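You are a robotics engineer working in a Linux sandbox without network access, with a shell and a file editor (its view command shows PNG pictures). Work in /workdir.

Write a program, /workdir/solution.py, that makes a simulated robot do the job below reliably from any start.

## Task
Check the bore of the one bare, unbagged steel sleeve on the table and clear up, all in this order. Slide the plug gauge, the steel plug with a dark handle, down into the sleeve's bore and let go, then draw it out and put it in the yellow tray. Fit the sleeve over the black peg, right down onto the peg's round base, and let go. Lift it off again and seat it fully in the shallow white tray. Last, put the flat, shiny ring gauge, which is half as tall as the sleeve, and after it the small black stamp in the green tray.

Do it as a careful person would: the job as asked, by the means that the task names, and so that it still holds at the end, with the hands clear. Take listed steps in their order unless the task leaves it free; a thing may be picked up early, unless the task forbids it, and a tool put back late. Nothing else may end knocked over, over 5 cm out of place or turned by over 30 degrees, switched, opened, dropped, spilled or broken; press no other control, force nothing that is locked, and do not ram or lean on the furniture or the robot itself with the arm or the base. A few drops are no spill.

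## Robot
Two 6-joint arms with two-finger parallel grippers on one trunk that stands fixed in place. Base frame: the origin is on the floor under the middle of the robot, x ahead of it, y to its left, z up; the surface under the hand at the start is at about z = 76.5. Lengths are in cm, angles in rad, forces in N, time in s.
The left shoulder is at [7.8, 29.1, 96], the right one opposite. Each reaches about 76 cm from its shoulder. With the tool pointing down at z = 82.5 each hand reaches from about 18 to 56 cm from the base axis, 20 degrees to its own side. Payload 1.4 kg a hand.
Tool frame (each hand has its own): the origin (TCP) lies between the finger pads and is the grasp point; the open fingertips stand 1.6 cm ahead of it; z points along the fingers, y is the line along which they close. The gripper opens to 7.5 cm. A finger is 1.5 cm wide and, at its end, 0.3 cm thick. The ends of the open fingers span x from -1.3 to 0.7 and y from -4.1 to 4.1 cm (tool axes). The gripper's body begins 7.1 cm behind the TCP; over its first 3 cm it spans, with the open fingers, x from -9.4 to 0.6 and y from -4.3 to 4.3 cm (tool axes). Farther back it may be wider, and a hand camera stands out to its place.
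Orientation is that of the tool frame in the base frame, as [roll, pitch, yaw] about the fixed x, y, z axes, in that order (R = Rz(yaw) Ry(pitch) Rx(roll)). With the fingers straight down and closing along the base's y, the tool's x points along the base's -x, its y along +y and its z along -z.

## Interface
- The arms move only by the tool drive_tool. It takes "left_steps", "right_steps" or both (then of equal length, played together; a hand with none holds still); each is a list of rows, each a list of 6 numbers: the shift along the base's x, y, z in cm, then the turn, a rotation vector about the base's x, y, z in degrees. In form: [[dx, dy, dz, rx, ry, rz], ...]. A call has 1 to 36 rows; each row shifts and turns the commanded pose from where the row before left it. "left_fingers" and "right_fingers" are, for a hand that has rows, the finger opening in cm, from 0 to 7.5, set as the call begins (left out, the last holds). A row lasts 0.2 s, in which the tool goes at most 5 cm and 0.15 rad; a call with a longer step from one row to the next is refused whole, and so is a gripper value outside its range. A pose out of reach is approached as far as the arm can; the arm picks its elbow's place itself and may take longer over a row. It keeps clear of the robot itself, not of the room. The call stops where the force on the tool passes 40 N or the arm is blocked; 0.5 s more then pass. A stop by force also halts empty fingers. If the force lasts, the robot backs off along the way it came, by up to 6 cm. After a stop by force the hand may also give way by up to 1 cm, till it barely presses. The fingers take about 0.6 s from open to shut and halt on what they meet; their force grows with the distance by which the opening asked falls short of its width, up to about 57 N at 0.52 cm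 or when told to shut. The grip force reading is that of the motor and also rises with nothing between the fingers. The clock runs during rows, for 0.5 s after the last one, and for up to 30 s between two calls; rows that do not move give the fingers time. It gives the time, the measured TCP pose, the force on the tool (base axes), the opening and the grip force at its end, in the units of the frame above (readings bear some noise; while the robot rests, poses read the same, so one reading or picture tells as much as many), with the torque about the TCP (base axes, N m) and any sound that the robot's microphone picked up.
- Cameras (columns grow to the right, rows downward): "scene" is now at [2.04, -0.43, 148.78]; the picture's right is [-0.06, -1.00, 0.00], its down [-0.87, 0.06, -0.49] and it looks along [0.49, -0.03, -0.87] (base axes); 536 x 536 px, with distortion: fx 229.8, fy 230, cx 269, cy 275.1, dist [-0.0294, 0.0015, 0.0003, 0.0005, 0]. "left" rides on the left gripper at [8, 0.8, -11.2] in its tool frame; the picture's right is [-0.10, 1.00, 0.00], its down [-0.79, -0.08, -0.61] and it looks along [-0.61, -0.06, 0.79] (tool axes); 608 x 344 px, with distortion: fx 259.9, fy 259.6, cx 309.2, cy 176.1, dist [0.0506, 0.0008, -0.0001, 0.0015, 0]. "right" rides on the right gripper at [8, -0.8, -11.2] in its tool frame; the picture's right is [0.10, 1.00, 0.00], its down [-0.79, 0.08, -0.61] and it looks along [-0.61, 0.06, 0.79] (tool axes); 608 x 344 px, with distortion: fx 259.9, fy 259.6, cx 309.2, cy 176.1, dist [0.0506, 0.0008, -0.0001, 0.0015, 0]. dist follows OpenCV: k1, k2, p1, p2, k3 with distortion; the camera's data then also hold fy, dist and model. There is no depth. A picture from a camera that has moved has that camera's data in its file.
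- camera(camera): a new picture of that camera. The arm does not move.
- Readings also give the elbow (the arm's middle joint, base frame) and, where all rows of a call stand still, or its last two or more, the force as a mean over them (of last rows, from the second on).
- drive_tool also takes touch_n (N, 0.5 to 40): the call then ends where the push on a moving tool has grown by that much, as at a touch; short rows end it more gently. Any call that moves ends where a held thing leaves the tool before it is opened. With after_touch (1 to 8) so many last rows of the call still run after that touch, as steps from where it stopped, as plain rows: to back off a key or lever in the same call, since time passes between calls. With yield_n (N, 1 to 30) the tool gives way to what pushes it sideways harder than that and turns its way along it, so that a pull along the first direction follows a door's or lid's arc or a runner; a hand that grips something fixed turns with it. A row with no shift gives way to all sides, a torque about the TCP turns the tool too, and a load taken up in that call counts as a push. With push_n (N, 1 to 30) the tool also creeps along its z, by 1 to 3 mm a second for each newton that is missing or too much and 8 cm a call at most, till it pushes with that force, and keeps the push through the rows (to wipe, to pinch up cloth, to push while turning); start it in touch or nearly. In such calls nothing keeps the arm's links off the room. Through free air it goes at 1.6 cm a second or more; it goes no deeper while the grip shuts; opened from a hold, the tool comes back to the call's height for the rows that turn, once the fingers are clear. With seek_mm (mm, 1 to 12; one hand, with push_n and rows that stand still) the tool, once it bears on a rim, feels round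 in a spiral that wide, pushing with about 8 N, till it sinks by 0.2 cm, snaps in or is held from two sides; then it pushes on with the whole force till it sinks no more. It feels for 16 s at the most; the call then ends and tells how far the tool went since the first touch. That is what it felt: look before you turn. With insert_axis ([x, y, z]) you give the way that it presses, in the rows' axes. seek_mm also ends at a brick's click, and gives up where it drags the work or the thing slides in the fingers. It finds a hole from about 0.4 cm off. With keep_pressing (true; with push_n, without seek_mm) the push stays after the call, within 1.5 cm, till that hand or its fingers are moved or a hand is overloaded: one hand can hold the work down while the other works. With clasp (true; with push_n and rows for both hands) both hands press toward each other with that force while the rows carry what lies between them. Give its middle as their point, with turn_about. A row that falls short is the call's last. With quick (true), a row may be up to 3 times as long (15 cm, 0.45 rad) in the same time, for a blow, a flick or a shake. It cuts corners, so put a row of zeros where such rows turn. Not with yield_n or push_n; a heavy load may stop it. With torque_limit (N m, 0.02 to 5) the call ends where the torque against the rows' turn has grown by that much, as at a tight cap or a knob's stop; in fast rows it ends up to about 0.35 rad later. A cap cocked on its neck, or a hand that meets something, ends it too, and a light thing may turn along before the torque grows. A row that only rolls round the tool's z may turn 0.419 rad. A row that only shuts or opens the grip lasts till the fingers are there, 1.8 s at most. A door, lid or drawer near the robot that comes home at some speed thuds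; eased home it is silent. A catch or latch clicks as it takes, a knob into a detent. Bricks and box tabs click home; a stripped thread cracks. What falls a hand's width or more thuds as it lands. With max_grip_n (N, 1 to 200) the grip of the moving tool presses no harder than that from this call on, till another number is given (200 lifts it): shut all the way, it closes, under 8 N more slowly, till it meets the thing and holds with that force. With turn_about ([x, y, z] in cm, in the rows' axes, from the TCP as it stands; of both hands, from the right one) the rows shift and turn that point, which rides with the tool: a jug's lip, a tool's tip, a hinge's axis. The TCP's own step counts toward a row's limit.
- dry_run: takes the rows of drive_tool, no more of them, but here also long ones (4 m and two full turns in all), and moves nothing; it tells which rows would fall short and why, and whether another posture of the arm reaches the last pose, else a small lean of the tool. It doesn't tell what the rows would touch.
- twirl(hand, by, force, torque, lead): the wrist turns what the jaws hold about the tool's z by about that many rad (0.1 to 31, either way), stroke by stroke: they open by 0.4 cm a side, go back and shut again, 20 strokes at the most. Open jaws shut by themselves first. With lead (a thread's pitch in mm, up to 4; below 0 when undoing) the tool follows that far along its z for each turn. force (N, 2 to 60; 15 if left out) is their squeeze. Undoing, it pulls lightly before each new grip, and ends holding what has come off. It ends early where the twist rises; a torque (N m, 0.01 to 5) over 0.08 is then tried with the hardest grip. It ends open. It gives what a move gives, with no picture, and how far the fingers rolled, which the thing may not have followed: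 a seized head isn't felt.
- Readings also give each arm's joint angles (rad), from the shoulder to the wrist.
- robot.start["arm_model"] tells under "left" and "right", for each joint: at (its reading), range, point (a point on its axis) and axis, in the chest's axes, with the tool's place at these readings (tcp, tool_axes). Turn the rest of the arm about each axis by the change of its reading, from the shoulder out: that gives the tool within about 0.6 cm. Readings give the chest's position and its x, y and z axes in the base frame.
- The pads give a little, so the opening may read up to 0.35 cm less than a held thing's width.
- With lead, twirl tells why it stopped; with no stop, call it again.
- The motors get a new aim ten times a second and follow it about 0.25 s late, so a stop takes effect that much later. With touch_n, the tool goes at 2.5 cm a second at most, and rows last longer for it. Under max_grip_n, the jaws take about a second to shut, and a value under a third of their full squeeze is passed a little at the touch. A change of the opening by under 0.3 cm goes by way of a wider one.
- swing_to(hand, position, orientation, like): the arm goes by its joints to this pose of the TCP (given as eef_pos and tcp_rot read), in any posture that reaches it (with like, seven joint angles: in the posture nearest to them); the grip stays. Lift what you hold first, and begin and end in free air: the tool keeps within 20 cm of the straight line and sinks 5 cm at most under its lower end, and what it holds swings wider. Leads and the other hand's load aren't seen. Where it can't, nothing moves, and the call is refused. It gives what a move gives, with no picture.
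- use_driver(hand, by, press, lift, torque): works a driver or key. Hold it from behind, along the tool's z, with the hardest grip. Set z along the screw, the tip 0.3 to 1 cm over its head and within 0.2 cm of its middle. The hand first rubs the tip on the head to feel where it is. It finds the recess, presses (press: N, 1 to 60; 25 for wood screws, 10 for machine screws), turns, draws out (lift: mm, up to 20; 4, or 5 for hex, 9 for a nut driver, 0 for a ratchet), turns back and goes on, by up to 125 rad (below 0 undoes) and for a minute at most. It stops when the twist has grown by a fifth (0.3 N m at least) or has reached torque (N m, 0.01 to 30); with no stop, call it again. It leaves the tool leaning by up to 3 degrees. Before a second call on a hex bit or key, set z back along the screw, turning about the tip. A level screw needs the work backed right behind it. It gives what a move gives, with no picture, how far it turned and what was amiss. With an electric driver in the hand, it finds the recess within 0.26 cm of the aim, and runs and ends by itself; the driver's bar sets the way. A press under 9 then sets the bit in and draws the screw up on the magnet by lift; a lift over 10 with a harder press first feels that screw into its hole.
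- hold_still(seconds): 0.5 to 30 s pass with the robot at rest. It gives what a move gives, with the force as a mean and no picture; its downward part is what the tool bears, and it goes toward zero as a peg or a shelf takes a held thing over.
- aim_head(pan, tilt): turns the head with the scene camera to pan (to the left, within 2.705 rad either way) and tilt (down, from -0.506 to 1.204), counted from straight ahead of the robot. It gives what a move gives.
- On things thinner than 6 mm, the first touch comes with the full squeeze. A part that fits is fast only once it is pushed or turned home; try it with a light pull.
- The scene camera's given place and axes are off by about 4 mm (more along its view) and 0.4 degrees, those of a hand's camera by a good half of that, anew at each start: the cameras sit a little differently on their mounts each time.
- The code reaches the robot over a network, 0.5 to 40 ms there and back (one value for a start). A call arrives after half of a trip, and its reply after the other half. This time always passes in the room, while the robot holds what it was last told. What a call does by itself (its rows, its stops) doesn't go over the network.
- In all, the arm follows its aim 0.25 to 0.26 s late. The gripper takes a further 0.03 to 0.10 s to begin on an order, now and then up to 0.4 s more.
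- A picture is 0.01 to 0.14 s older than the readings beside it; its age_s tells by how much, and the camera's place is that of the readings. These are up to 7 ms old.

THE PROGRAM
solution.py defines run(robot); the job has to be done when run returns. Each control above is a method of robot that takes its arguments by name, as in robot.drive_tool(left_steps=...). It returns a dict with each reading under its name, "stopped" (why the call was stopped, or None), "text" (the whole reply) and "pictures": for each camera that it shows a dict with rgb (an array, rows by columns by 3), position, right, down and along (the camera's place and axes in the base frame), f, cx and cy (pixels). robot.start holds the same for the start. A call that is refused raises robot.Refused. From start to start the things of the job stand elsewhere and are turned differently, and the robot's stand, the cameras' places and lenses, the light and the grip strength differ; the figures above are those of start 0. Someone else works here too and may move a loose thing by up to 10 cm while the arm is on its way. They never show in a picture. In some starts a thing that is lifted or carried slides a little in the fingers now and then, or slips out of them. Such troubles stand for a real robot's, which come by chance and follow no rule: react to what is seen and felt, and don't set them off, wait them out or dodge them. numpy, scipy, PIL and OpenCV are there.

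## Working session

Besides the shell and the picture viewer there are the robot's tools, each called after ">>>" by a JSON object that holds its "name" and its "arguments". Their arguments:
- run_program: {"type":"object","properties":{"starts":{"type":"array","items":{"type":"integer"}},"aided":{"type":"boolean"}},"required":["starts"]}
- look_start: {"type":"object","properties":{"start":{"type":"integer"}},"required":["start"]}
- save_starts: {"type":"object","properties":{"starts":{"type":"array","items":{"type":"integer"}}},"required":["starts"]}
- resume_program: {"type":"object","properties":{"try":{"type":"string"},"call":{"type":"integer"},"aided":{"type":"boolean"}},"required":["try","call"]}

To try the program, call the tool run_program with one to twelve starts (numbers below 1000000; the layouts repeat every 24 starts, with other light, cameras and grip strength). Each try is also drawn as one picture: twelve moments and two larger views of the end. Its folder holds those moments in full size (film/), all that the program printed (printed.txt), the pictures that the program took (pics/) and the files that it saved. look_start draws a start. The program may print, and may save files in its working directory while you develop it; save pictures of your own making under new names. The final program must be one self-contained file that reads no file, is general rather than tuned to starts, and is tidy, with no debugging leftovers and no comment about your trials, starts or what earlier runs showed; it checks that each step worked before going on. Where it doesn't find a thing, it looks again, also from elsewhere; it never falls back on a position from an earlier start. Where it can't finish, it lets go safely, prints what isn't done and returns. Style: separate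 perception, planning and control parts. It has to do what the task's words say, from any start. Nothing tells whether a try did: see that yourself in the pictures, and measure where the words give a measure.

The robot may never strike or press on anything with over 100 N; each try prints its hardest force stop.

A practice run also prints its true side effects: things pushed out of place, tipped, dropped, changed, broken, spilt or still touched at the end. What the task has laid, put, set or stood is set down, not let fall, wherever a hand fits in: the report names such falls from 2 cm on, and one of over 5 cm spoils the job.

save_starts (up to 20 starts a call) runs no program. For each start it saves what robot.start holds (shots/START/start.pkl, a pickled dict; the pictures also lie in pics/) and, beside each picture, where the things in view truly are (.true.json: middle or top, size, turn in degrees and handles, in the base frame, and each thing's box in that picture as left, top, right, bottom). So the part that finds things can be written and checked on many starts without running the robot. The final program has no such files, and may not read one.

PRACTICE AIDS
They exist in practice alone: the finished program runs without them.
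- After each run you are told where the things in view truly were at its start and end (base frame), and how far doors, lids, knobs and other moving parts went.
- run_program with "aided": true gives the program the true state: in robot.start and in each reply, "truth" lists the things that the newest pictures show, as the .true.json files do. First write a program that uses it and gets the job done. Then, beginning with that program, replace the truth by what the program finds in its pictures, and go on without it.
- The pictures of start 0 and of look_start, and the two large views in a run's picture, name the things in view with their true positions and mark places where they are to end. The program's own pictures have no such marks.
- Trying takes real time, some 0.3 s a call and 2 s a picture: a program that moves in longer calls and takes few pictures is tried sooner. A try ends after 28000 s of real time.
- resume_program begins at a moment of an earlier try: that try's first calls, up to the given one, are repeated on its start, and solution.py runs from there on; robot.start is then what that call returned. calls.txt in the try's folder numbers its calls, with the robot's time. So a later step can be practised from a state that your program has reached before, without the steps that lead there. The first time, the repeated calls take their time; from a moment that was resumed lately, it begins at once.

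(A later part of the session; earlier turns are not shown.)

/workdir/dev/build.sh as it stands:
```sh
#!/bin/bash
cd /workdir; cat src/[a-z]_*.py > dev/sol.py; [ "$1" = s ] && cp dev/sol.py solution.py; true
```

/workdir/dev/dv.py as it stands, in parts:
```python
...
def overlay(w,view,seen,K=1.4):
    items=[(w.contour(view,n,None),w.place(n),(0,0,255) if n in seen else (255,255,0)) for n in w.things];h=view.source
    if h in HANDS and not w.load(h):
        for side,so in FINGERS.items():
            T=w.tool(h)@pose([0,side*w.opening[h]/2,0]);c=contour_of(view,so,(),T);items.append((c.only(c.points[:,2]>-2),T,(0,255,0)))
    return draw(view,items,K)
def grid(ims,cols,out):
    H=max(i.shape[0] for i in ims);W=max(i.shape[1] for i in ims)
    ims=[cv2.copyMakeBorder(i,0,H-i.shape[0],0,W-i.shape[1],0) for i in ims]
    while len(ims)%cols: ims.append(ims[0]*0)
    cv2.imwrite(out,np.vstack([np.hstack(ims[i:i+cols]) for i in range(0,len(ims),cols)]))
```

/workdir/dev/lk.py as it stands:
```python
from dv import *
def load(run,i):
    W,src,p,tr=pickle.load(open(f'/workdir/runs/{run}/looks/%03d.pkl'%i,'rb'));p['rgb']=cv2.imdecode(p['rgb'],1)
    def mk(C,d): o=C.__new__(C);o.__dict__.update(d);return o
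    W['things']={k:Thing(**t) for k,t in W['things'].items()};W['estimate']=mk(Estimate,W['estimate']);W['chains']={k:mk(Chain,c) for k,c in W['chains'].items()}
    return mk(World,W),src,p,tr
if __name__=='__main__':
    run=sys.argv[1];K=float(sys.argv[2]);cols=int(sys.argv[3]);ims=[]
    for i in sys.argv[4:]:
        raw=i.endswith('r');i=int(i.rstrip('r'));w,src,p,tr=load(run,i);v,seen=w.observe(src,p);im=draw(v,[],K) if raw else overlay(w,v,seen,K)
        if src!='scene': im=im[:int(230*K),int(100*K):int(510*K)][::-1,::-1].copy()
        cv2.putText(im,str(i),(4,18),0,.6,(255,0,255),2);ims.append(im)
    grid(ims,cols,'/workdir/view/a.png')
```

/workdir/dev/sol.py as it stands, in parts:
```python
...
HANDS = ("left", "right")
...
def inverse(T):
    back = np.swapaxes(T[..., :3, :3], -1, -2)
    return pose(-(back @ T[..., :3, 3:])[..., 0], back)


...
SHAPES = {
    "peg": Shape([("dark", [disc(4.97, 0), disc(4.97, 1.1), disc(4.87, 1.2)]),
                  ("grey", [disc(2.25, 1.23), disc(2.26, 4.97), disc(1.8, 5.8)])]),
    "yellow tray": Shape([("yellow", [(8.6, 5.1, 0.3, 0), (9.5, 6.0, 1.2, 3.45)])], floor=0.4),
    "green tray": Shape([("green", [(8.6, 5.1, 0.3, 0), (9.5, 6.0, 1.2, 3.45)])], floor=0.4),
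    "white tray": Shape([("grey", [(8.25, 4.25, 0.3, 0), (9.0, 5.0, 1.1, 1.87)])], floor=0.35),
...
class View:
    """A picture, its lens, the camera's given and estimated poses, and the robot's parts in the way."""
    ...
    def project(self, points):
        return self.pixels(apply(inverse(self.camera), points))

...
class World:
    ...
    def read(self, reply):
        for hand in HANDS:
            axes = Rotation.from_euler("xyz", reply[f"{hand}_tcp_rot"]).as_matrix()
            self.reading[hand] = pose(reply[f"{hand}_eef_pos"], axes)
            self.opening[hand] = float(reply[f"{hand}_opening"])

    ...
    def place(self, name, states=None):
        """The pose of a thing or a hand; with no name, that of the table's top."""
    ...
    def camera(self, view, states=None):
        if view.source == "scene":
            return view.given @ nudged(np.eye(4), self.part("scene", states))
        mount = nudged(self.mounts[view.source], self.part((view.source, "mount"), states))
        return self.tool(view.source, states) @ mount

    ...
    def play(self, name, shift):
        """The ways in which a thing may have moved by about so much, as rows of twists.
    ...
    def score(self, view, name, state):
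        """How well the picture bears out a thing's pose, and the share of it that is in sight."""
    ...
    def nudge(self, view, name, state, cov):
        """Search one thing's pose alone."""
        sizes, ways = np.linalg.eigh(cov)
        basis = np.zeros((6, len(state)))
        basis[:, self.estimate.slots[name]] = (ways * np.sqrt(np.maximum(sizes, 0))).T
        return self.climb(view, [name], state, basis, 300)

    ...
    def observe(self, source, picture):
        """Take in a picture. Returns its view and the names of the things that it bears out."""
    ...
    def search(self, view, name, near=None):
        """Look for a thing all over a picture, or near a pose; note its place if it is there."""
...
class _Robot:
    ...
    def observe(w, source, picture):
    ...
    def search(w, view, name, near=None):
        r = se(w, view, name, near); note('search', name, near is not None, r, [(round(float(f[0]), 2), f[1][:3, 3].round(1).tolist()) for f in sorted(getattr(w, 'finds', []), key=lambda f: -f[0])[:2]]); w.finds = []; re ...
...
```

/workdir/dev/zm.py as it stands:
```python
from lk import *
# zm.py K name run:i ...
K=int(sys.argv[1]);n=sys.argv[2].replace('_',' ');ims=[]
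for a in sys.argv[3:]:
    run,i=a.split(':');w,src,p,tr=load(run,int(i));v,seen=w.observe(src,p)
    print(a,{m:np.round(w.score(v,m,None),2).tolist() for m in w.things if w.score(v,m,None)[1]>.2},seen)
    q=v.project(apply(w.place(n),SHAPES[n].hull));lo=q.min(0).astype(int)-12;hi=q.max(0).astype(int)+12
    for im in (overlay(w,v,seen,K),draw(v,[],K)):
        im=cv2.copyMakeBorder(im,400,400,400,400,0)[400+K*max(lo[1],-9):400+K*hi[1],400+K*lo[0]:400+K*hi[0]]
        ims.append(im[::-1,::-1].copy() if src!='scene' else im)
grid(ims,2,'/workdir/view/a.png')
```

View /workdir/view/a.png

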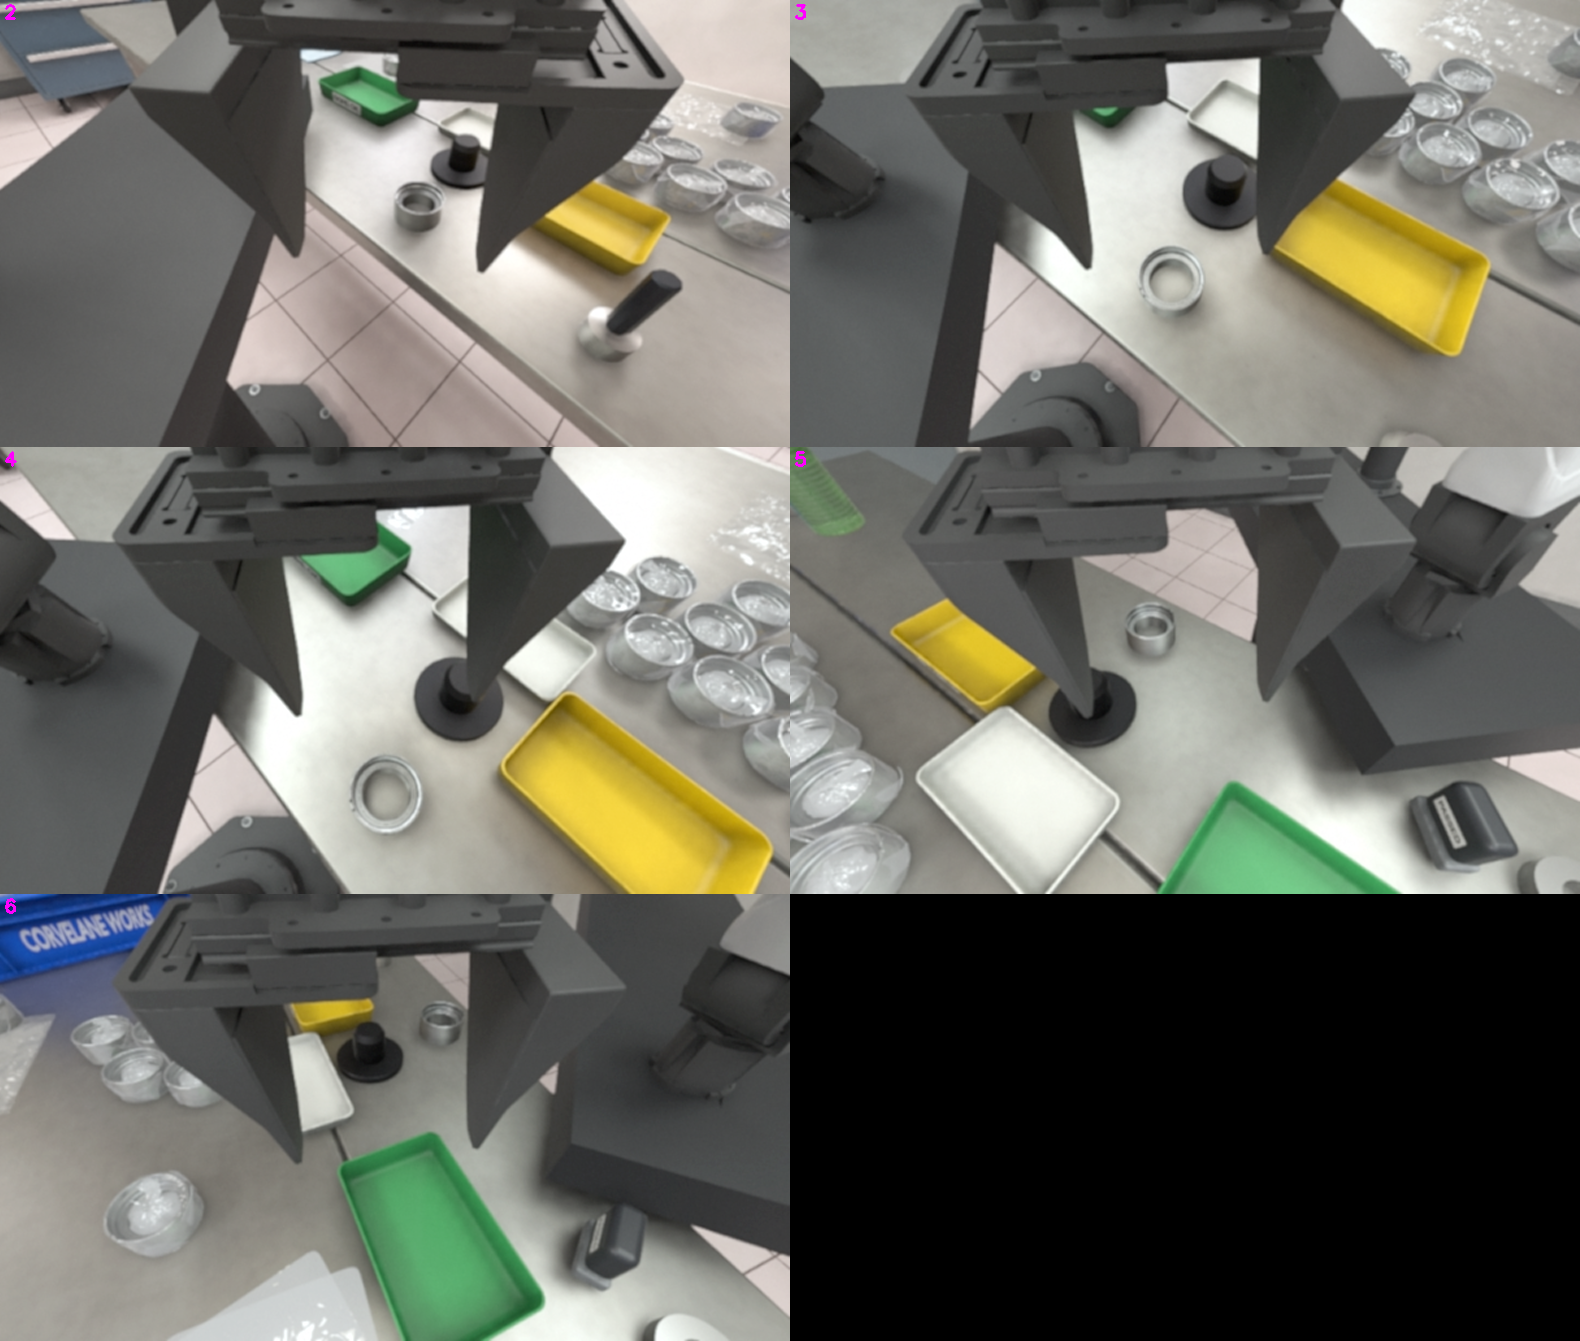

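```bash
cd /workdir; dev/build.sh s; for r in 8 9 11 14 15 17 18; do echo == $r; grep -n -A8 "fingers .* -> " runs/012_start$r/dev.txt | grep -E "sta\?" | head -2 | cut -c1-200; grep -E "PRINT" runs/012_start$r/dev.txt | head -3; done; grep -B3 -A12 "slipped" runs/012_start18/dev.txt | cut -c1-200 | head -40
```

```text
== 8
147-[175] look 60 scene d0.00/0.0 peg 0.53/1.0 yel 0.57/0.9 gre 0.52/0.8 whi 0.59/0.9 sta? 0.11/1.0[-0.0 0.1 0.0] sle 0.33/1.0[-0.3 -0.1 -0.0] plu 0.43/1.0[-0.3 -0.1 -0.0] rin 0.73/1.0[-0.2 -0.0 0.1] 
148-[176] look 61 scene d0.00/0.0 peg 0.52/1.0 yel 0.58/0.9 gre 0.52/0.8 whi 0.59/0.9 sta? 0.11/1.0[-0.1 0.0 0.0] sle 0.35/1.0[-0.3 -0.1 -0.0] plu 0.42/1.0[-0.3 -0.2 -0.0] rin 0.74/1.0[-0.2 -0.1 0.1] 
[316] PRINT Trying to put the stamp in the green tray: cannot find the stamp.
[386] PRINT Trying to put the stamp in the green tray: cannot find the stamp.
[456] PRINT Trying to put the stamp in the green tray: cannot find the stamp.
== 9
187-[228] look 72 scene d0.00/0.0 peg 0.52/1.0 yel 0.55/0.9 gre 0.61/1.0 whi 0.56/0.9 sta? 0.12/1.0[0.5 0.2 0.0] rin 0.74/1.0[0.5 0.2 -0.0] sle 0.29/1.0[0.4 0.0 -0.0] plu 0.35/1.0[0.4 0.1 0.0] 
188-[229] look 73 scene d0.00/0.0 peg 0.53/1.0 yel 0.55/0.9 gre 0.61/1.0 whi 0.57/0.9 sta? 0.12/1.0[0.5 0.2 0.0] rin 0.75/1.0[0.5 0.2 0.0] sle 0.30/1.0[0.4 0.0 -0.0] plu 0.34/1.0[0.4 0.1 0.0] 
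[69] PRINT Trying to slide the plug gauge into the sleeve: the plug does not go into the fit.
[238] PRINT Trying to put the stamp in the green tray: the stamp is not where it was.
[245] PRINT Trying to put the stamp in the green tray: the stamp is not where it was.
== 11
15-[9] look 3 right d0.20/0.1 peg 0.66/0.7[0.6 0.9 -0.0] yel 0.46/0.6 gre 0.51/0.3 whi 0.54/0.3 sta? 0.15/0.7[0.3 0.8 -0.0] sle 0.47/0.4[0.5 0.7 0.0] plu 0.44/1.0[0.6 0.8 0.0] 
17-[11] look 4 right d0.08/0.1 peg 0.66/0.6[0.5 0.8 -0.0] yel 0.41/0.3 sta? 0.25/0.5[0.3 0.8 -0.0] plu 0.45/1.0[0.6 0.8 0.0] 
[186] PRINT Trying to put the stamp in the green tray: the stamp is not where it was.
[192] PRINT Trying to put the stamp in the green tray: the stamp is not where it was.
[198] PRINT Trying to put the stamp in the green tray: the stamp is not where it was.
== 14
106-[124] look 40 left d0.13/0.4 peg 0.54/0.5[-0.0 0.0 0.0] gre? 0.11/0.3 sta? 0.23/0.7[0.0 0.0 -0.0] rin 0.58/1.0[0.1 0.1 0.0] 
108-[126] look 41 left d0.04/0.2 peg 0.53/0.4[0.0 0.0 0.0] sta? 0.19/0.6[0.0 0.0 -0.0] rin 0.56/1.0[0.1 0.0 0.0] 
[170] PRINT Trying to put the stamp in the green tray: the stamp is not where it was.
[190] PRINT Trying to put the stamp in the green tray: the stamp is not where it was.
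[260] PRINT Trying to put the stamp in the green tray: cannot find the stamp.
== 15
63-[77] look 23 right d0.20/0.2 peg 0.60/0.7[-0.5 -0.2 0.0] gre 0.49/0.7 sta? 0.24/0.8[-0.4 -0.1 -0.0] sle 0.52/1.0[-0.3 -0.1 0.0] 
158-[207] look 62 scene d0.00/0.0 peg 0.57/1.0 yel 0.57/0.9 gre 0.59/1.0 whi 0.60/0.9 sta? 0.13/1.0[-0.4 -0.3 -0.0] rin 0.73/1.0[-0.3 -0.3 0.0] sle 0.33/1.0[-0.4 -0.2 -0.0] plu 0.38/1.0[-0.4 -0.2 0.0]
[144] PRINT Trying to put the ring gauge in the green tray: the ring has been moved.
[348] PRINT Trying to put the stamp in the green tray: cannot find the stamp.
[418] PRINT Trying to put the stamp in the green tray: cannot find the stamp.
== 17
146-[184] look 56 scene d0.00/0.0 peg 0.50/1.0 yel 0.57/0.9 gre 0.60/1.0 whi 0.58/0.9 sta? 0.13/1.0[-0.1 -0.1 0.0] rin 0.73/1.0[-0.1 -0.1 0.0] sle 0.29/1.0[-0.1 -0.2 0.0] plu 0.41/1.0[-0.1 0.0 -0.0] 
147-[185] look 57 scene d0.00/0.0 peg 0.51/1.0 yel 0.57/0.9 gre 0.60/1.0 whi 0.58/0.9 sta? 0.12/1.0[-0.1 -0.1 0.0] rin 0.73/1.0[-0.1 -0.1 0.0] sle 0.29/1.0[-0.1 -0.2 0.0] plu 0.42/1.0[-0.1 -0.0 -0.0] 
[235] PRINT Trying to put the stamp in the green tray: the fingers did not close on the stamp.
[251] PRINT Trying to put the stamp in the green tray: the fingers did not close on the stamp.
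[264] PRINT Trying to put the stamp in the green tray: the fingers did not close on the stamp.
== 18
157-[190] look 61 left d0.08/0.3 peg 0.40/0.4[-0.1 -0.1 -0.0] gre 0.64/0.7 whi 0.54/0.8 sta? 0.31/1.0[0.1 0.0 0.0] rin 0.73/1.0[0.1 0.0 0.0] sle 0.41/1.0[-0.2 -0.1 -0.0] 
158-[191] look 62 scene d0.00/0.0 peg 0.52/1.0[-0.1 -0.1 -0.0] yel 0.58/0.9 gre 0.57/0.8 whi 0.57/0.9 sta? 0.11/0.9[0.1 -0.1 0.0] rin 0.54/0.5[0.0 -0.1 0.0] sle 0.36/1.0[-0.2 -0.2 -0.0] plu 0.39/1.0[-
[133] PRINT Trying to put the ring gauge in the green tray: the ring has slipped out of the fingers.
[191] PRINT Trying to put the stamp in the green tray: the stamp is not where it was.
[201] PRINT Trying to put the stamp in the green tray: the stamp has been moved.
[130] look 41 left d0.07/0.1 rin 0.58/1.0[-0.2 -0.1 0.0] 
[131]   fingers left 0.00 -> 6.14 55.30 t 218.90
[133]   ! drive_tool stopped in row 9 (left hand): the held thing left the tool; the commanded pose is now the measured one ['stopped in row 9 (left hand): the held thing left the tool; the commanded 
[133] PRINT Trying to put the ring gauge in the green tray: the ring has slipped out of the fingers.
[134]   fingers left 3.00 -> 3.01 0.00 t 223.70
[137] look 42 left d0.19/0.4 peg 0.42/1.0 gre 0.51/0.8 whi 0.50/0.7 sta 0.37/0.9[0.0 0.1 -0.0] rin 0.49/0.9[0.1 -0.0 0.0] sle 0.35/0.9[0.0 -0.1 -0.0] 
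[137] plan ring green tray left pitch 10 heading 0 w 6.20
[139] look 43 left d0.09/0.2 peg 0.40/0.7 gre 0.47/0.5 whi 0.59/0.5 sta 0.36/0.8[-0.0 0.1 -0.0] rin 0.52/1.0[0.1 -0.0 0.0] sle 0.40/0.9[0.1 -0.1 -0.0] 
[139] plan ring green tray left pitch 10 heading 0 w 6.20
[140]   fingers left 7.50 -> 7.49 0.10 t 233.10
[141]   reach 3.53->0.12 (tol 0.12) in 1
[142] look 44 left d0.11/0.1 peg? 0.33/0.4[0.1 -0.2 0.0] rin 0.57/1.0[0.1 -0.0 0.0] sle? 0.40/0.8[0.1 -0.1 -0.0] 
[143]   reach 1.99->0.03 (tol 0.12) in 1
[144] look 45 left d0.07/0.1 rin 0.58/1.0[0.1 -0.0 0.0] 
[145]   fingers left 0.00 -> 6.14 54.80 t 238.90
[147] lift [-0.07  0.02  5.57  0.    0.    0.  ] [3.14]
```

```bash
cd /workdir/dev; python3 zm.py 4 stamp 012_start18:61 012_start14:40 012_start11:3 012_start18:42; python3 - <<'E'
import cv2
im=cv2.imread('/workdir/view/a.png');print(im.shape)
E
```

```text
012_start18:61 {'peg': [0.4, 0.36], 'green tray': [0.64, 0.69], 'white tray': [0.54, 0.78], 'stamp': [0.31, 1.0], 'ring': [0.73, 1.0], 'sleeve': [0.41, 1.0]} ['peg', 'green tray', 'white tray', 'ring', 'sleeve']
012_start14:40 {'peg': [0.54, 0.54], 'yellow tray': [0.41, 0.22], 'green tray': [0.11, 0.27], 'stamp': [0.23, 0.68], 'ring': [0.58, 1.0]} ['peg', 'yellow tray', 'ring']
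012_start11:3 {'peg': [0.66, 0.68], 'yellow tray': [0.46, 0.6], 'green tray': [0.51, 0.27], 'white tray': [0.54, 0.26], 'stamp': [0.15, 0.72], 'sleeve': [0.47, 0.36], 'plug': [0.44, 1.0]} ['peg', 'yellow tray', 'green tray', 'white tray', 'sleeve', 'plug']
012_start18:42 {'peg': [0.42, 1.0], 'green tray': [0.51, 0.76], 'white tray': [0.5, 0.69], 'stamp': [0.37, 0.92], 'ring': [0.49, 0.93], 'sleeve': [0.35, 0.95]} ['peg', 'green tray', 'white tray', 'stamp', 'ring', 'sleeve']
(3152, 1856, 3)
```

View /workdir/view/a.png

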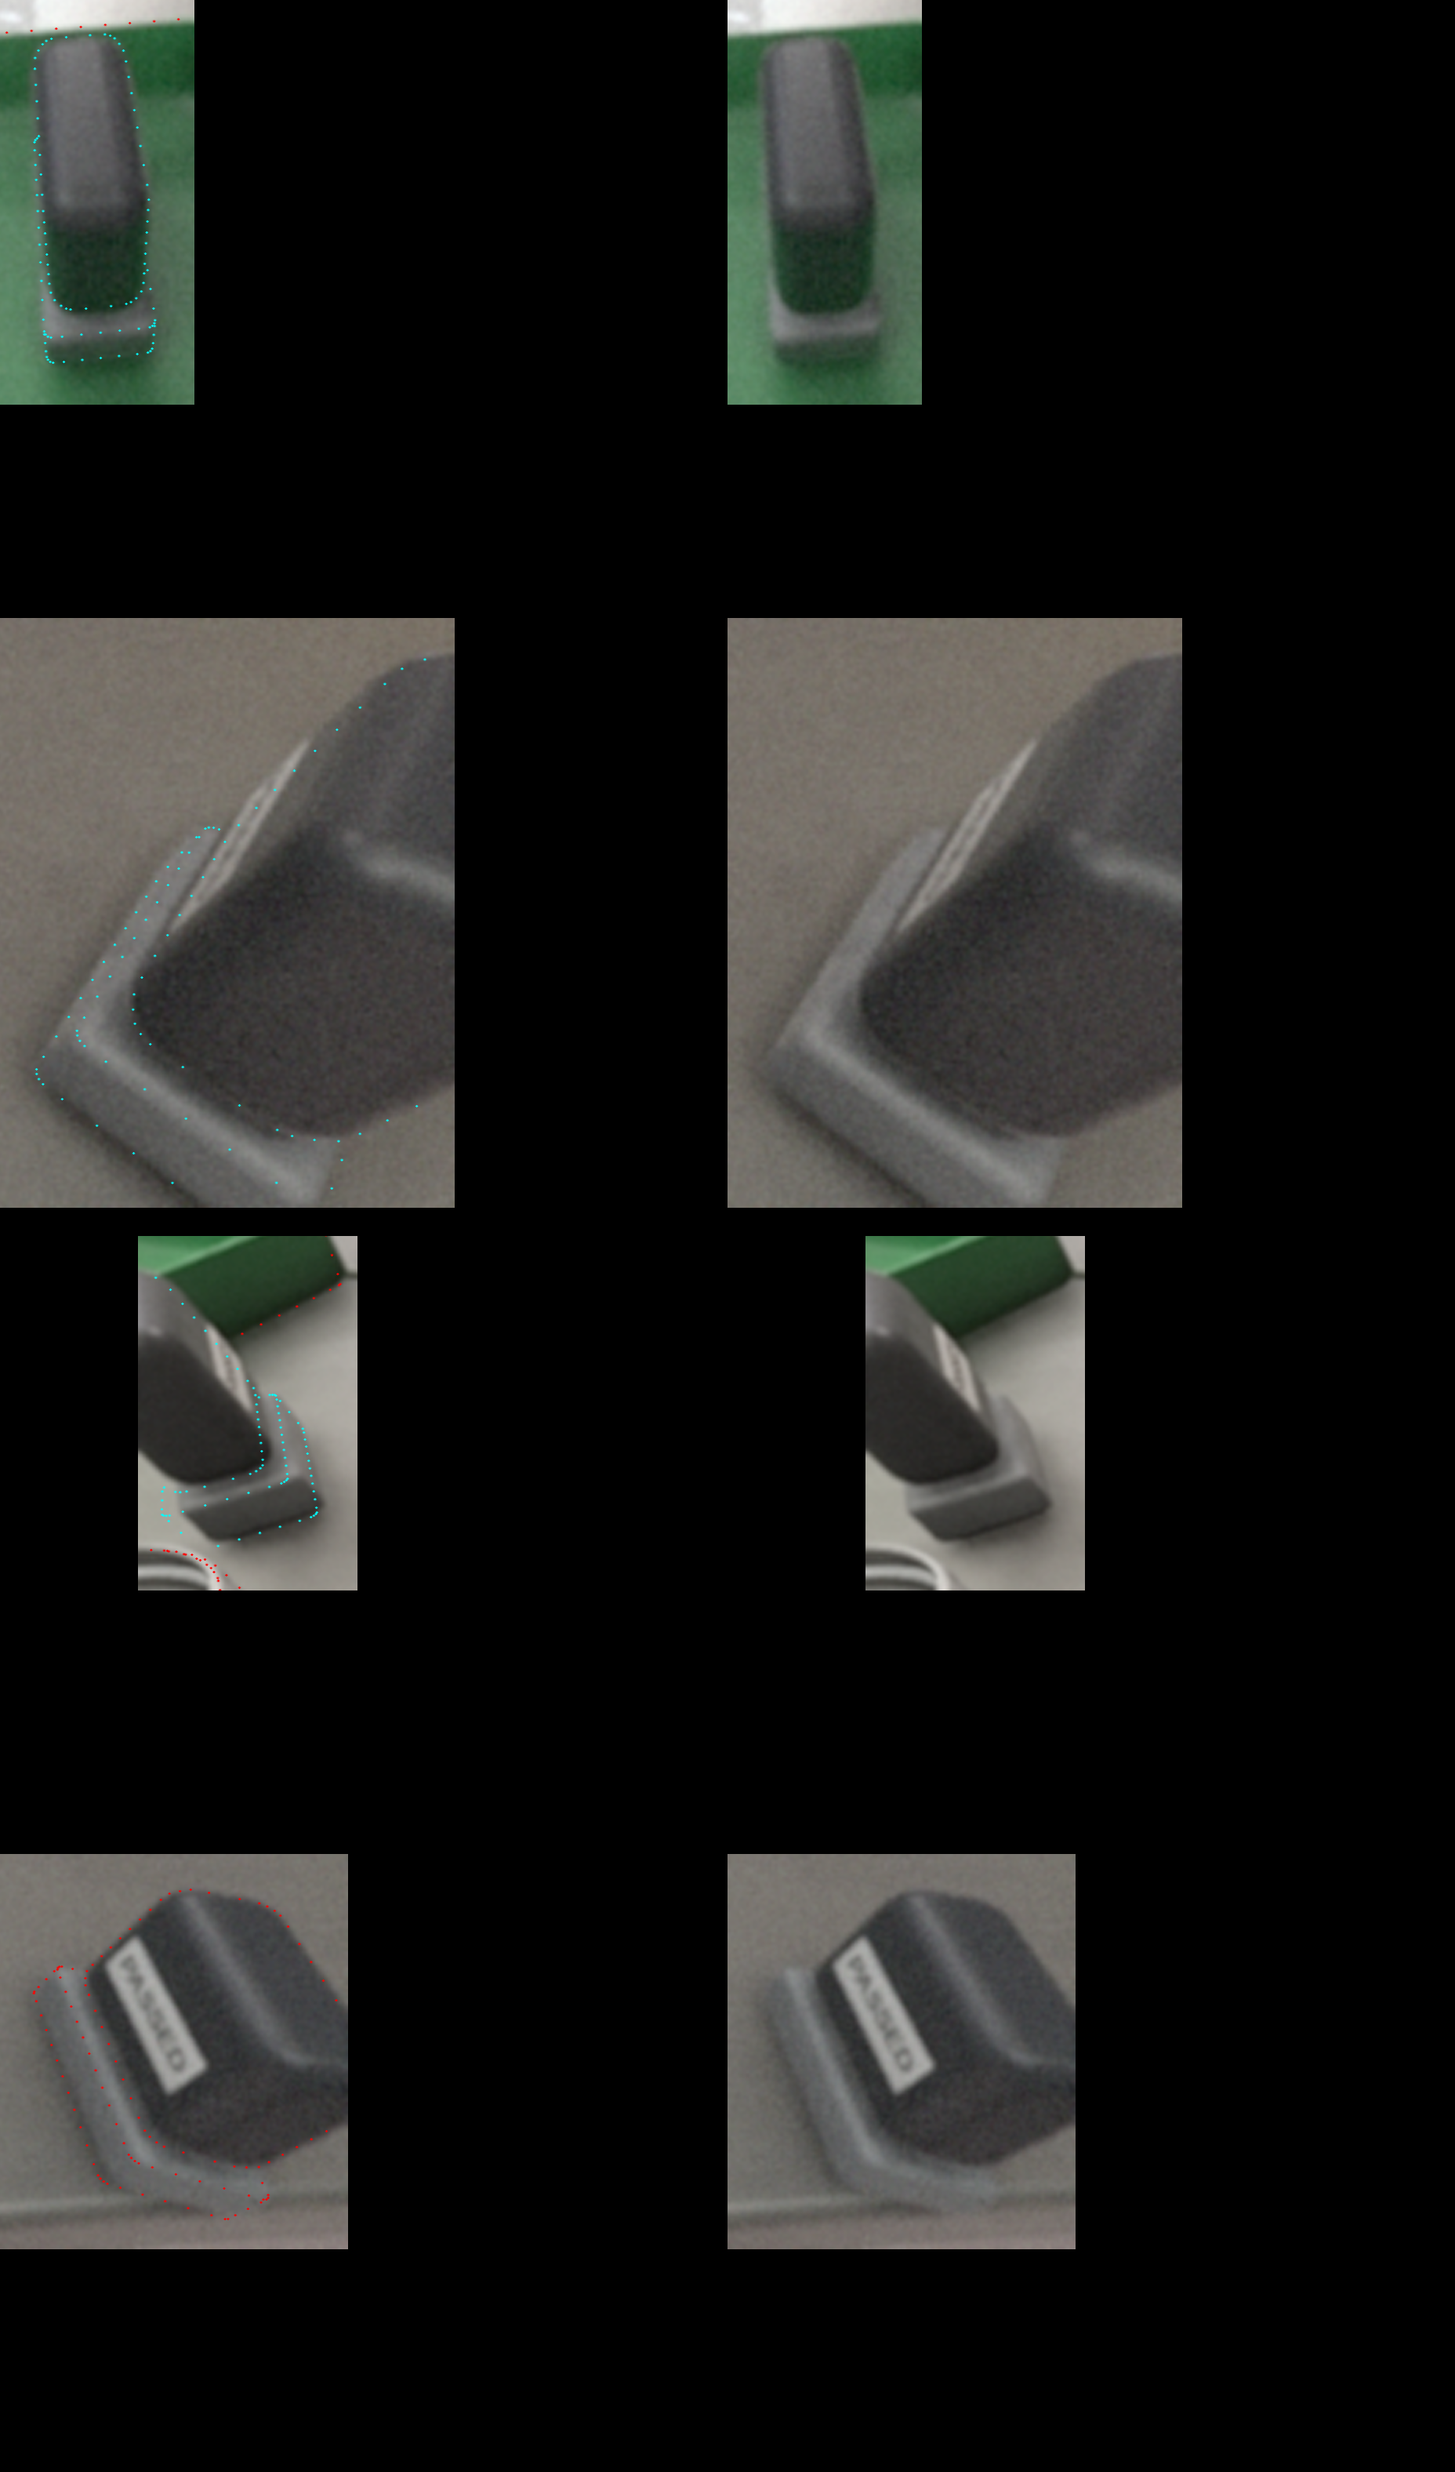

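```bash
cd /workdir/dev; cat > ev1.py <<'E'
from lk import *
import glob,re,os
def variants(v):
    r,g,b=cv2.split(v.lens['rgb'].astype(np.float32));grey=(r+g+b)/3
    tint=np.maximum(np.maximum(np.minimum(r,g)-b-22,g-np.maximum(r,b)-5),0)
    yield 'base',grey,-grey
    yield 'minmax',np.minimum(np.minimum(r,g),b),-np.maximum(np.maximum(r,g),b)
    yield 'tint.7',grey-.7*tint,-grey-.7*tint
    yield 'tint1.5',grey-1.5*tint,-grey-1.5*tint
    yield 'tint+1.5',grey+1.5*tint,-grey-1.5*tint
R=[];rng=np.random.default_rng(1)
runs=sorted(os.path.basename(r) for r in glob.glob('/workdir/runs/012_*') if '22' not in r)+['009_start0','009_start2','009_start3','009_start6','010_start7']
for run in runs[int(sys.argv[1])::2]:
    L=open(f'/workdir/runs/{run}/dev.txt').read().split('\n');last=0
    for l in L:
        m=re.search(r'\] look (\d+) (\w+)',l)
        if m: last=int(m.group(1))
        if 'PRINT' in l and 'stamp' in l or ('search stamp' in l and last>20): break
    for i in range(2,last+1):
        try: w,src,p,tr=load(run,i); v,seen=w.observe(src,p)
        except Exception as e: print(run,i,e); continue
        for tag,G,D in variants(v):
            v.paint['grey'],v.paint['dark'],v.slopes=G,D,{}
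            for n,t in w.things.items():
                if SHAPES[n].floor or (t.host in HANDS and t.host!=src): continue
                sc,sh=w.score(v,n,None)
                if sh<.3: continue
                st=w.nudge(v,n,w.estimate.mean,w.play(n,.15)**2) if t.host not in HANDS else None
                sc=max(sc,w.score(v,n,st)[0]);ph=np.nan
                if t.host not in HANDS and src!='scene' and i%2==0:
                    r2=np.random.default_rng(i);st=w.estimate.mean.copy();a=r2.uniform(0,7);st[w.estimate.slots[n]][:2]+=r2.uniform(4,9)*np.array([np.cos(a),np.sin(a)])
                    s2,h2=w.score(v,n,w.nudge(v,n,st,w.play(n,.4)**2))
                    if h2>.4: ph=s2
                R.append((run,i,src,tag,n,t.host,sc,sh,np.linalg.norm(w.place(n)[:3,3]-v.eye),ph))
pickle.dump(R,open(f'ev1_{sys.argv[1]}.pkl','wb'))
E
export OMP_NUM_THREADS=1; (timeout 3000 python3 ev1.py 0 > ev1_0.log 2>&1 &) ; (timeout 3000 python3 ev1.py 1 > ev1_1.log 2>&1 &); sed -n 1,80p ../runs/012_start9/dev.txt | cut -c1-200 | sed -n 14,80p
```

```text
[8]   reach 3.58->0.11 (tol 0.20) in 1
[9] look 3 right d0.10/0.4 peg 0.58/0.3[0.4 0.2 -0.0] yel 0.49/0.6 gre? 0.31/0.3 sta 0.46/0.8[0.4 0.2 -0.0] sle 0.64/1.0[0.4 0.2 0.1] plu 0.52/1.0[0.4 0.2 0.0] 
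[10]   reach 2.09->0.06 (tol 0.20) in 1
[11] look 4 right d0.05/0.0 yel 0.48/0.4 gre? 0.21/0.3 sta 0.50/0.5[0.4 0.2 -0.0] sle 0.64/1.0[0.4 0.2 0.1] plu 0.53/1.0[0.4 0.2 0.0] 
[12]   fingers right 0.00 -> 2.15 60.10 t 37.50
[14] lift [-0.04 -0.    5.59 -0.    0.    0.  ] [4.65]
[15] look 5 right d0.16/0.3 yel 0.55/0.5 gre 0.50/0.6 sta 0.49/0.9[0.4 0.2 -0.0] sle 0.66/1.0[0.4 0.2 0.1] plu 0.59/0.6[0.5 0.2 0.1 t0/1] slip 0.59/0.59
[17] look 6 right d0.42/0.8 peg 0.50/0.4[0.7 0.3 -0.0] yel 0.29/0.6 whi 0.53/0.3 sta 0.53/0.6[0.7 0.2 -0.0] rin 0.66/0.7[0.6 0.2 -0.0] sle 0.36/0.6[0.2 -0.0 0.1] plu 0.48/0.6[1.0 0.3 0.1 t0/1] slip 0.
[18]   reach 1.39->0.09 (tol 0.15) in 1
[19] look 7 right d0.09/0.4 peg 0.49/0.4[0.7 0.3 -0.0] yel 0.35/0.6 whi 0.61/0.3 sta 0.51/0.5[0.8 0.2 -0.0] rin 0.67/0.6[0.6 0.3 -0.0] sle 0.36/0.6[0.1 0.0 0.1] plu 0.49/0.6[1.1 0.2 0.1 t1/0] slip 0.5
[20]   reach 0.92->0.09 (tol 0.12) in 1
[21] look 8 right d0.09/0.2 peg 0.50/0.4[0.7 0.3 -0.0] yel 0.36/0.5 whi 0.57/0.3 sta 0.48/0.4[0.8 0.2 -0.0] rin 0.67/0.6[0.6 0.3 -0.0] sle 0.36/0.7[0.0 -0.0 0.1] plu 0.45/0.6[1.0 0.2 0.1 t1/0] slip 0.
[22]   reach 0.21->0.06 (tol 0.12) in 1
[23] look 9 right d0.09/0.2 peg 0.51/0.4[0.7 0.3 -0.0] yel 0.37/0.5 whi 0.59/0.3 sta 0.52/0.4[0.8 0.2 -0.0] rin 0.68/0.6[0.6 0.3 -0.0] sle? 0.34/0.7[0.0 -0.0 0.1] plu 0.43/0.6[1.0 0.2 0.2 t1/0] slip 0
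[24] enter 2.24 [-0.14 -0.   -2.23 -0.    0.01  0.  ]
[25] rock 2.25 [-0.26 -0.16 -2.25 -0.    0.01  0.  ]
[28]   reach 0.66->0.10 (tol 0.12) in 3
[29] look 10 right d0.17/0.1 peg 0.50/0.4[0.7 0.3 -0.0] yel 0.36/0.5 whi 0.57/0.3 sta 0.50/0.4[0.8 0.2 -0.0] rin 0.69/0.6[0.7 0.3 -0.0] sle 0.34/0.6[0.1 -0.0 0.1] plu 0.49/0.6[1.0 0.2 0.2 t1/0] slip 0
[33]   reach 0.34->0.18 (tol 0.12) in 4
[34] look 11 right d0.12/0.1 peg 0.49/0.4[0.8 0.3 -0.0] yel 0.37/0.5 whi 0.58/0.3 sta 0.50/0.4[0.8 0.2 -0.0] rin 0.70/0.6[0.6 0.4 -0.0] sle? 0.32/0.6[0.1 -0.0 0.1] plu 0.49/0.6[1.0 0.3 0.2 t2/1] slip 
[38]   reach 0.29->0.20 (tol 0.12) in 4
[39] look 12 right d0.11/0.2 peg 0.49/0.4[0.8 0.3 -0.0] yel 0.36/0.5 whi 0.57/0.3 sta 0.49/0.4[0.8 0.2 -0.0] rin 0.67/0.6[0.7 0.4 -0.0] sle? 0.31/0.6[0.1 -0.0 0.1] plu 0.49/0.6[1.0 0.2 0.1 t1/0] slip 
[40] enter 2.30 [-0.09  0.01 -2.3  -0.01  0.01 -0.  ]
[41] rock 2.30 [ 0.02 -0.08 -2.3  -0.    0.01  0.01]
[43]   reach 0.32->0.11 (tol 0.12) in 2
[44] look 13 right d0.13/0.2 peg 0.50/0.4[0.8 0.3 -0.0] yel 0.37/0.5 whi 0.58/0.3 sta 0.51/0.4[0.8 0.2 -0.0] rin 0.68/0.6[0.7 0.4 -0.0] sle? 0.32/0.7[0.1 -0.0 0.1] plu 0.46/0.6[1.0 0.2 0.2 t1/0] slip 
[45] enter 2.21 [-0.12 -0.07 -2.21 -0.   -0.   -0.  ]
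[46] rock 2.28 [-0.31 -0.14 -2.28 -0.    0.    0.01]
[48]   reach 0.54->0.07 (tol 0.12) in 2
[49] look 14 right d0.13/0.3 peg 0.49/0.3[0.8 0.3 -0.0] yel 0.38/0.5 whi 0.58/0.3 sta 0.53/0.4[0.8 0.2 -0.0] rin 0.68/0.6[0.7 0.4 -0.0] sle? 0.30/0.7[0.2 -0.0 0.1] plu 0.49/0.6[0.9 0.3 0.2 t1/0] slip 
[50] enter 2.24 [ 0.03 -0.12 -2.24  0.   -0.    0.  ]
[51] rock 2.26 [-0.13 -0.25 -2.26  0.    0.01  0.  ]
[52]   reach 0.57->0.09 (tol 0.12) in 1
[53] look 15 right d0.14/0.4 peg 0.50/0.3[0.8 0.3 -0.0] yel 0.36/0.5 whi 0.58/0.3 sta 0.51/0.4[0.8 0.2 -0.0] rin 0.66/0.5[0.7 0.4 0.0] sle? 0.31/0.6[0.3 0.1 0.1] plu 0.46/0.6[1.0 0.2 0.2 t1/0] slip 0.
[54] enter 2.19 [ 0.02  0.09 -2.19 -0.   -0.01 -0.  ]
[55] rock 2.19 [-0.08 -0.01 -2.19 -0.    0.    0.01]
[59]   reach 0.35->0.08 (tol 0.12) in 4
[60] look 16 right d0.17/0.3 peg 0.49/0.4[0.7 0.2 -0.0] yel 0.41/0.5 whi 0.60/0.3 sta 0.49/0.4[0.6 0.2 -0.0] rin 0.69/0.6[0.6 0.5 0.0] sle 0.44/0.6[0.7 0.4 0.1] plu 0.47/0.6[0.7 0.2 0.1 t1/0] slip 0.4
[62]   reach 0.61->0.03 (tol 0.12) in 2
[63] look 17 right d0.18/0.1 peg 0.48/0.4[0.7 0.2 -0.0] yel 0.40/0.5 whi 0.59/0.3 sta 0.51/0.4[0.6 0.2 -0.0] rin 0.69/0.6[0.6 0.5 0.0] sle 0.54/0.7[0.7 0.3 0.1] plu 0.53/0.6[0.8 0.3 0.1 t1/0] slip 0.5
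[66]   reach 0.26->0.09 (tol 0.12) in 3
[67] look 18 right d0.11/0.2 peg 0.49/0.4[0.7 0.2 -0.0] yel 0.41/0.5 whi 0.58/0.3 sta 0.51/0.4[0.7 0.2 -0.0] rin 0.68/0.6[0.6 0.5 0.0] sle 0.55/0.7[0.7 0.2 0.1] plu 0.52/0.6[0.7 0.3 0.2 t1/0] slip 0.5
[68] enter 2.18 [-0.11 -0.25 -2.18 -0.   -0.   -0.  ]
[69] rock 2.19 [-0.07 -0.17 -2.19 -0.   -0.   -0.  ]
[69] PRINT Trying to slide the plug gauge into the sleeve: the plug does not go into the fit.
[70] draw 1.42 1.50
[71] draw 2.85 2.88
[72] draw 4.27 4.45
[73] look 19 right d0.16/0.1 peg 0.49/0.5[0.7 0.2 -0.0] yel 0.48/0.6 whi 0.63/0.3 sta 0.52/0.6[0.7 0.3 -0.0] rin 0.64/0.7[0.6 0.5 0.0] sle 0.49/0.7[0.7 0.2 0.1] plu 0.44/0.6[0.8 0.3 0.1 t0/1] slip 0.4
[75] look 20 right d0.07/0.2 peg 0.48/0.4[0.6 0.2 -0.0] yel 0.46/0.6 whi 0.60/0.3 sta 0.51/0.6[0.7 0.3 -0.0] rin 0.66/0.7[0.6 0.5 0.0] sle 0.49/0.6[0.7 0.2 0.1] plu 0.46/0.6[0.9 0.3 0.1 t1/0] slip 0.4
[77]   reach 1.28->0.10 (tol 0.15) in 2
[78] look 21 right d0.07/0.2 peg 0.49/0.4[0.6 0.2 -0.0] yel 0.46/0.5 whi 0.61/0.3 sta 0.51/0.5[0.7 0.3 -0.0] rin 0.68/0.6[0.6 0.5 0.0] sle 0.51/0.6[0.7 0.2 0.1] plu 0.42/0.6[0.8 0.3 0.1 t0/0] slip 0.3
[79]   reach 0.81->0.09 (tol 0.12) in 1
[80] look 22 right d0.11/0.1 peg 0.49/0.4[0.6 0.2 -0.0] yel 0.44/0.5 whi 0.59/0.3 sta 0.49/0.4[0.7 0.3 -0.0] rin 0.69/0.7[0.6 0.5 0.0] sle 0.55/0.7[0.7 0.2 0.1] plu 0.53/0.6[0.8 0.2 0.1 t1/0] slip 0.5
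[81] enter 2.18 [-0.14 -0.09 -2.18 -0.    0.    0.  ]
[82] rock 1.55 [ 0.1   0.01 -1.55  0.01  0.    0.01]
[83] wiggle 0.89 [-0.09 -0.   -0.89  0.    0.    0.01]
[84] look 23 right d0.12/0.2 peg 0.49/0.3[0.7 0.2 -0.0] yel 0.40/0.5 sta 0.47/0.4[0.7 0.3 -0.0] rin 0.69/0.6[0.6 0.5 0.0] sle 0.55/0.6[0.7 0.2 0.1] plu 0.55/0.4[0.7 0.3 0.1 t1/0] slip 0.58/0.57
[85] wiggle 0.12 [ 0.    0.01 -0.12  0.    0.   -0.  ]
[87] look 24 right d0.08/0.2 peg 0.52/0.3[0.7 0.2 -0.0] yel 0.38/0.5 sta 0.48/0.3[0.7 0.3 -0.0] rin 0.71/0.5[0.6 0.5 0.0] sle 0.58/0.6[0.6 0.3 -0.0] plu 0.62/0.4[0.7 0.3 0.1 t0/0] slip 0.64/0.64
[87] seated 0.11
[89]   fingers right 5.15 -> 5.14 0.10 t 162.90
[92] look 25 right d0.09/0.0 peg 0.71/0.4[0.7 0.3 -0.0] yel 0.50/0.7 whi 0.53/0.4 sta 0.55/0.4[0.6 0.3 -0.0] rin 0.69/0.8[0.6 0.5 0.0] sle 0.55/0.7[0.6 0.3 0.1] plu 0.55/0.8[0.7 0.3 0.0] 
[92] plan plug yellow tray right pitch 25 heading 30 w 2.10
[94] look 26 right d0.19/0.7 peg 0.60/0.8[0.6 0.3 -0.0] yel 0.50/0.6 gre 0.54/0.5 whi 0.58/0.6 sta 0.43/0.9[0.6 0.3 -0.0] rin 0.57/1.0[0.6 0.5 0.0] sle 0.68/0.6[0.6 0.3 0.1] plu 0.64/0.8[0.6 0.4 0.0] 
[94] plan plug yellow tray right pitch 25 heading 30 w 2.10
[95]   reach 4.69->0.10 (tol 0.20) in 1
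```

```bash
cd /workdir/dev; python3 - <<'E'
from lk import *
ims=[]
for i in (6,8,17):
    w,src,p,tr=load('012_start9',i)
    v=View(src,p);w.reading[src]=v.given@inverse(w.mounts[src]);v.camera=w.camera(v);pri=overlay(w,v,list(w.things),3)
    v,seen=w.observe(src,p);q=v.project(w.place('sleeve')[None,:3,3])[0].astype(int)
    for im in (pri,overlay(w,v,seen,3)):
        ims.append(im[max(0,3*(q[1]-70)):3*(q[1]+90),3*(q[0]-110):3*(q[0]+110)][::-1,::-1])
grid(ims,2,'/workdir/view/a.png')
E
```

```text
(no output)
```

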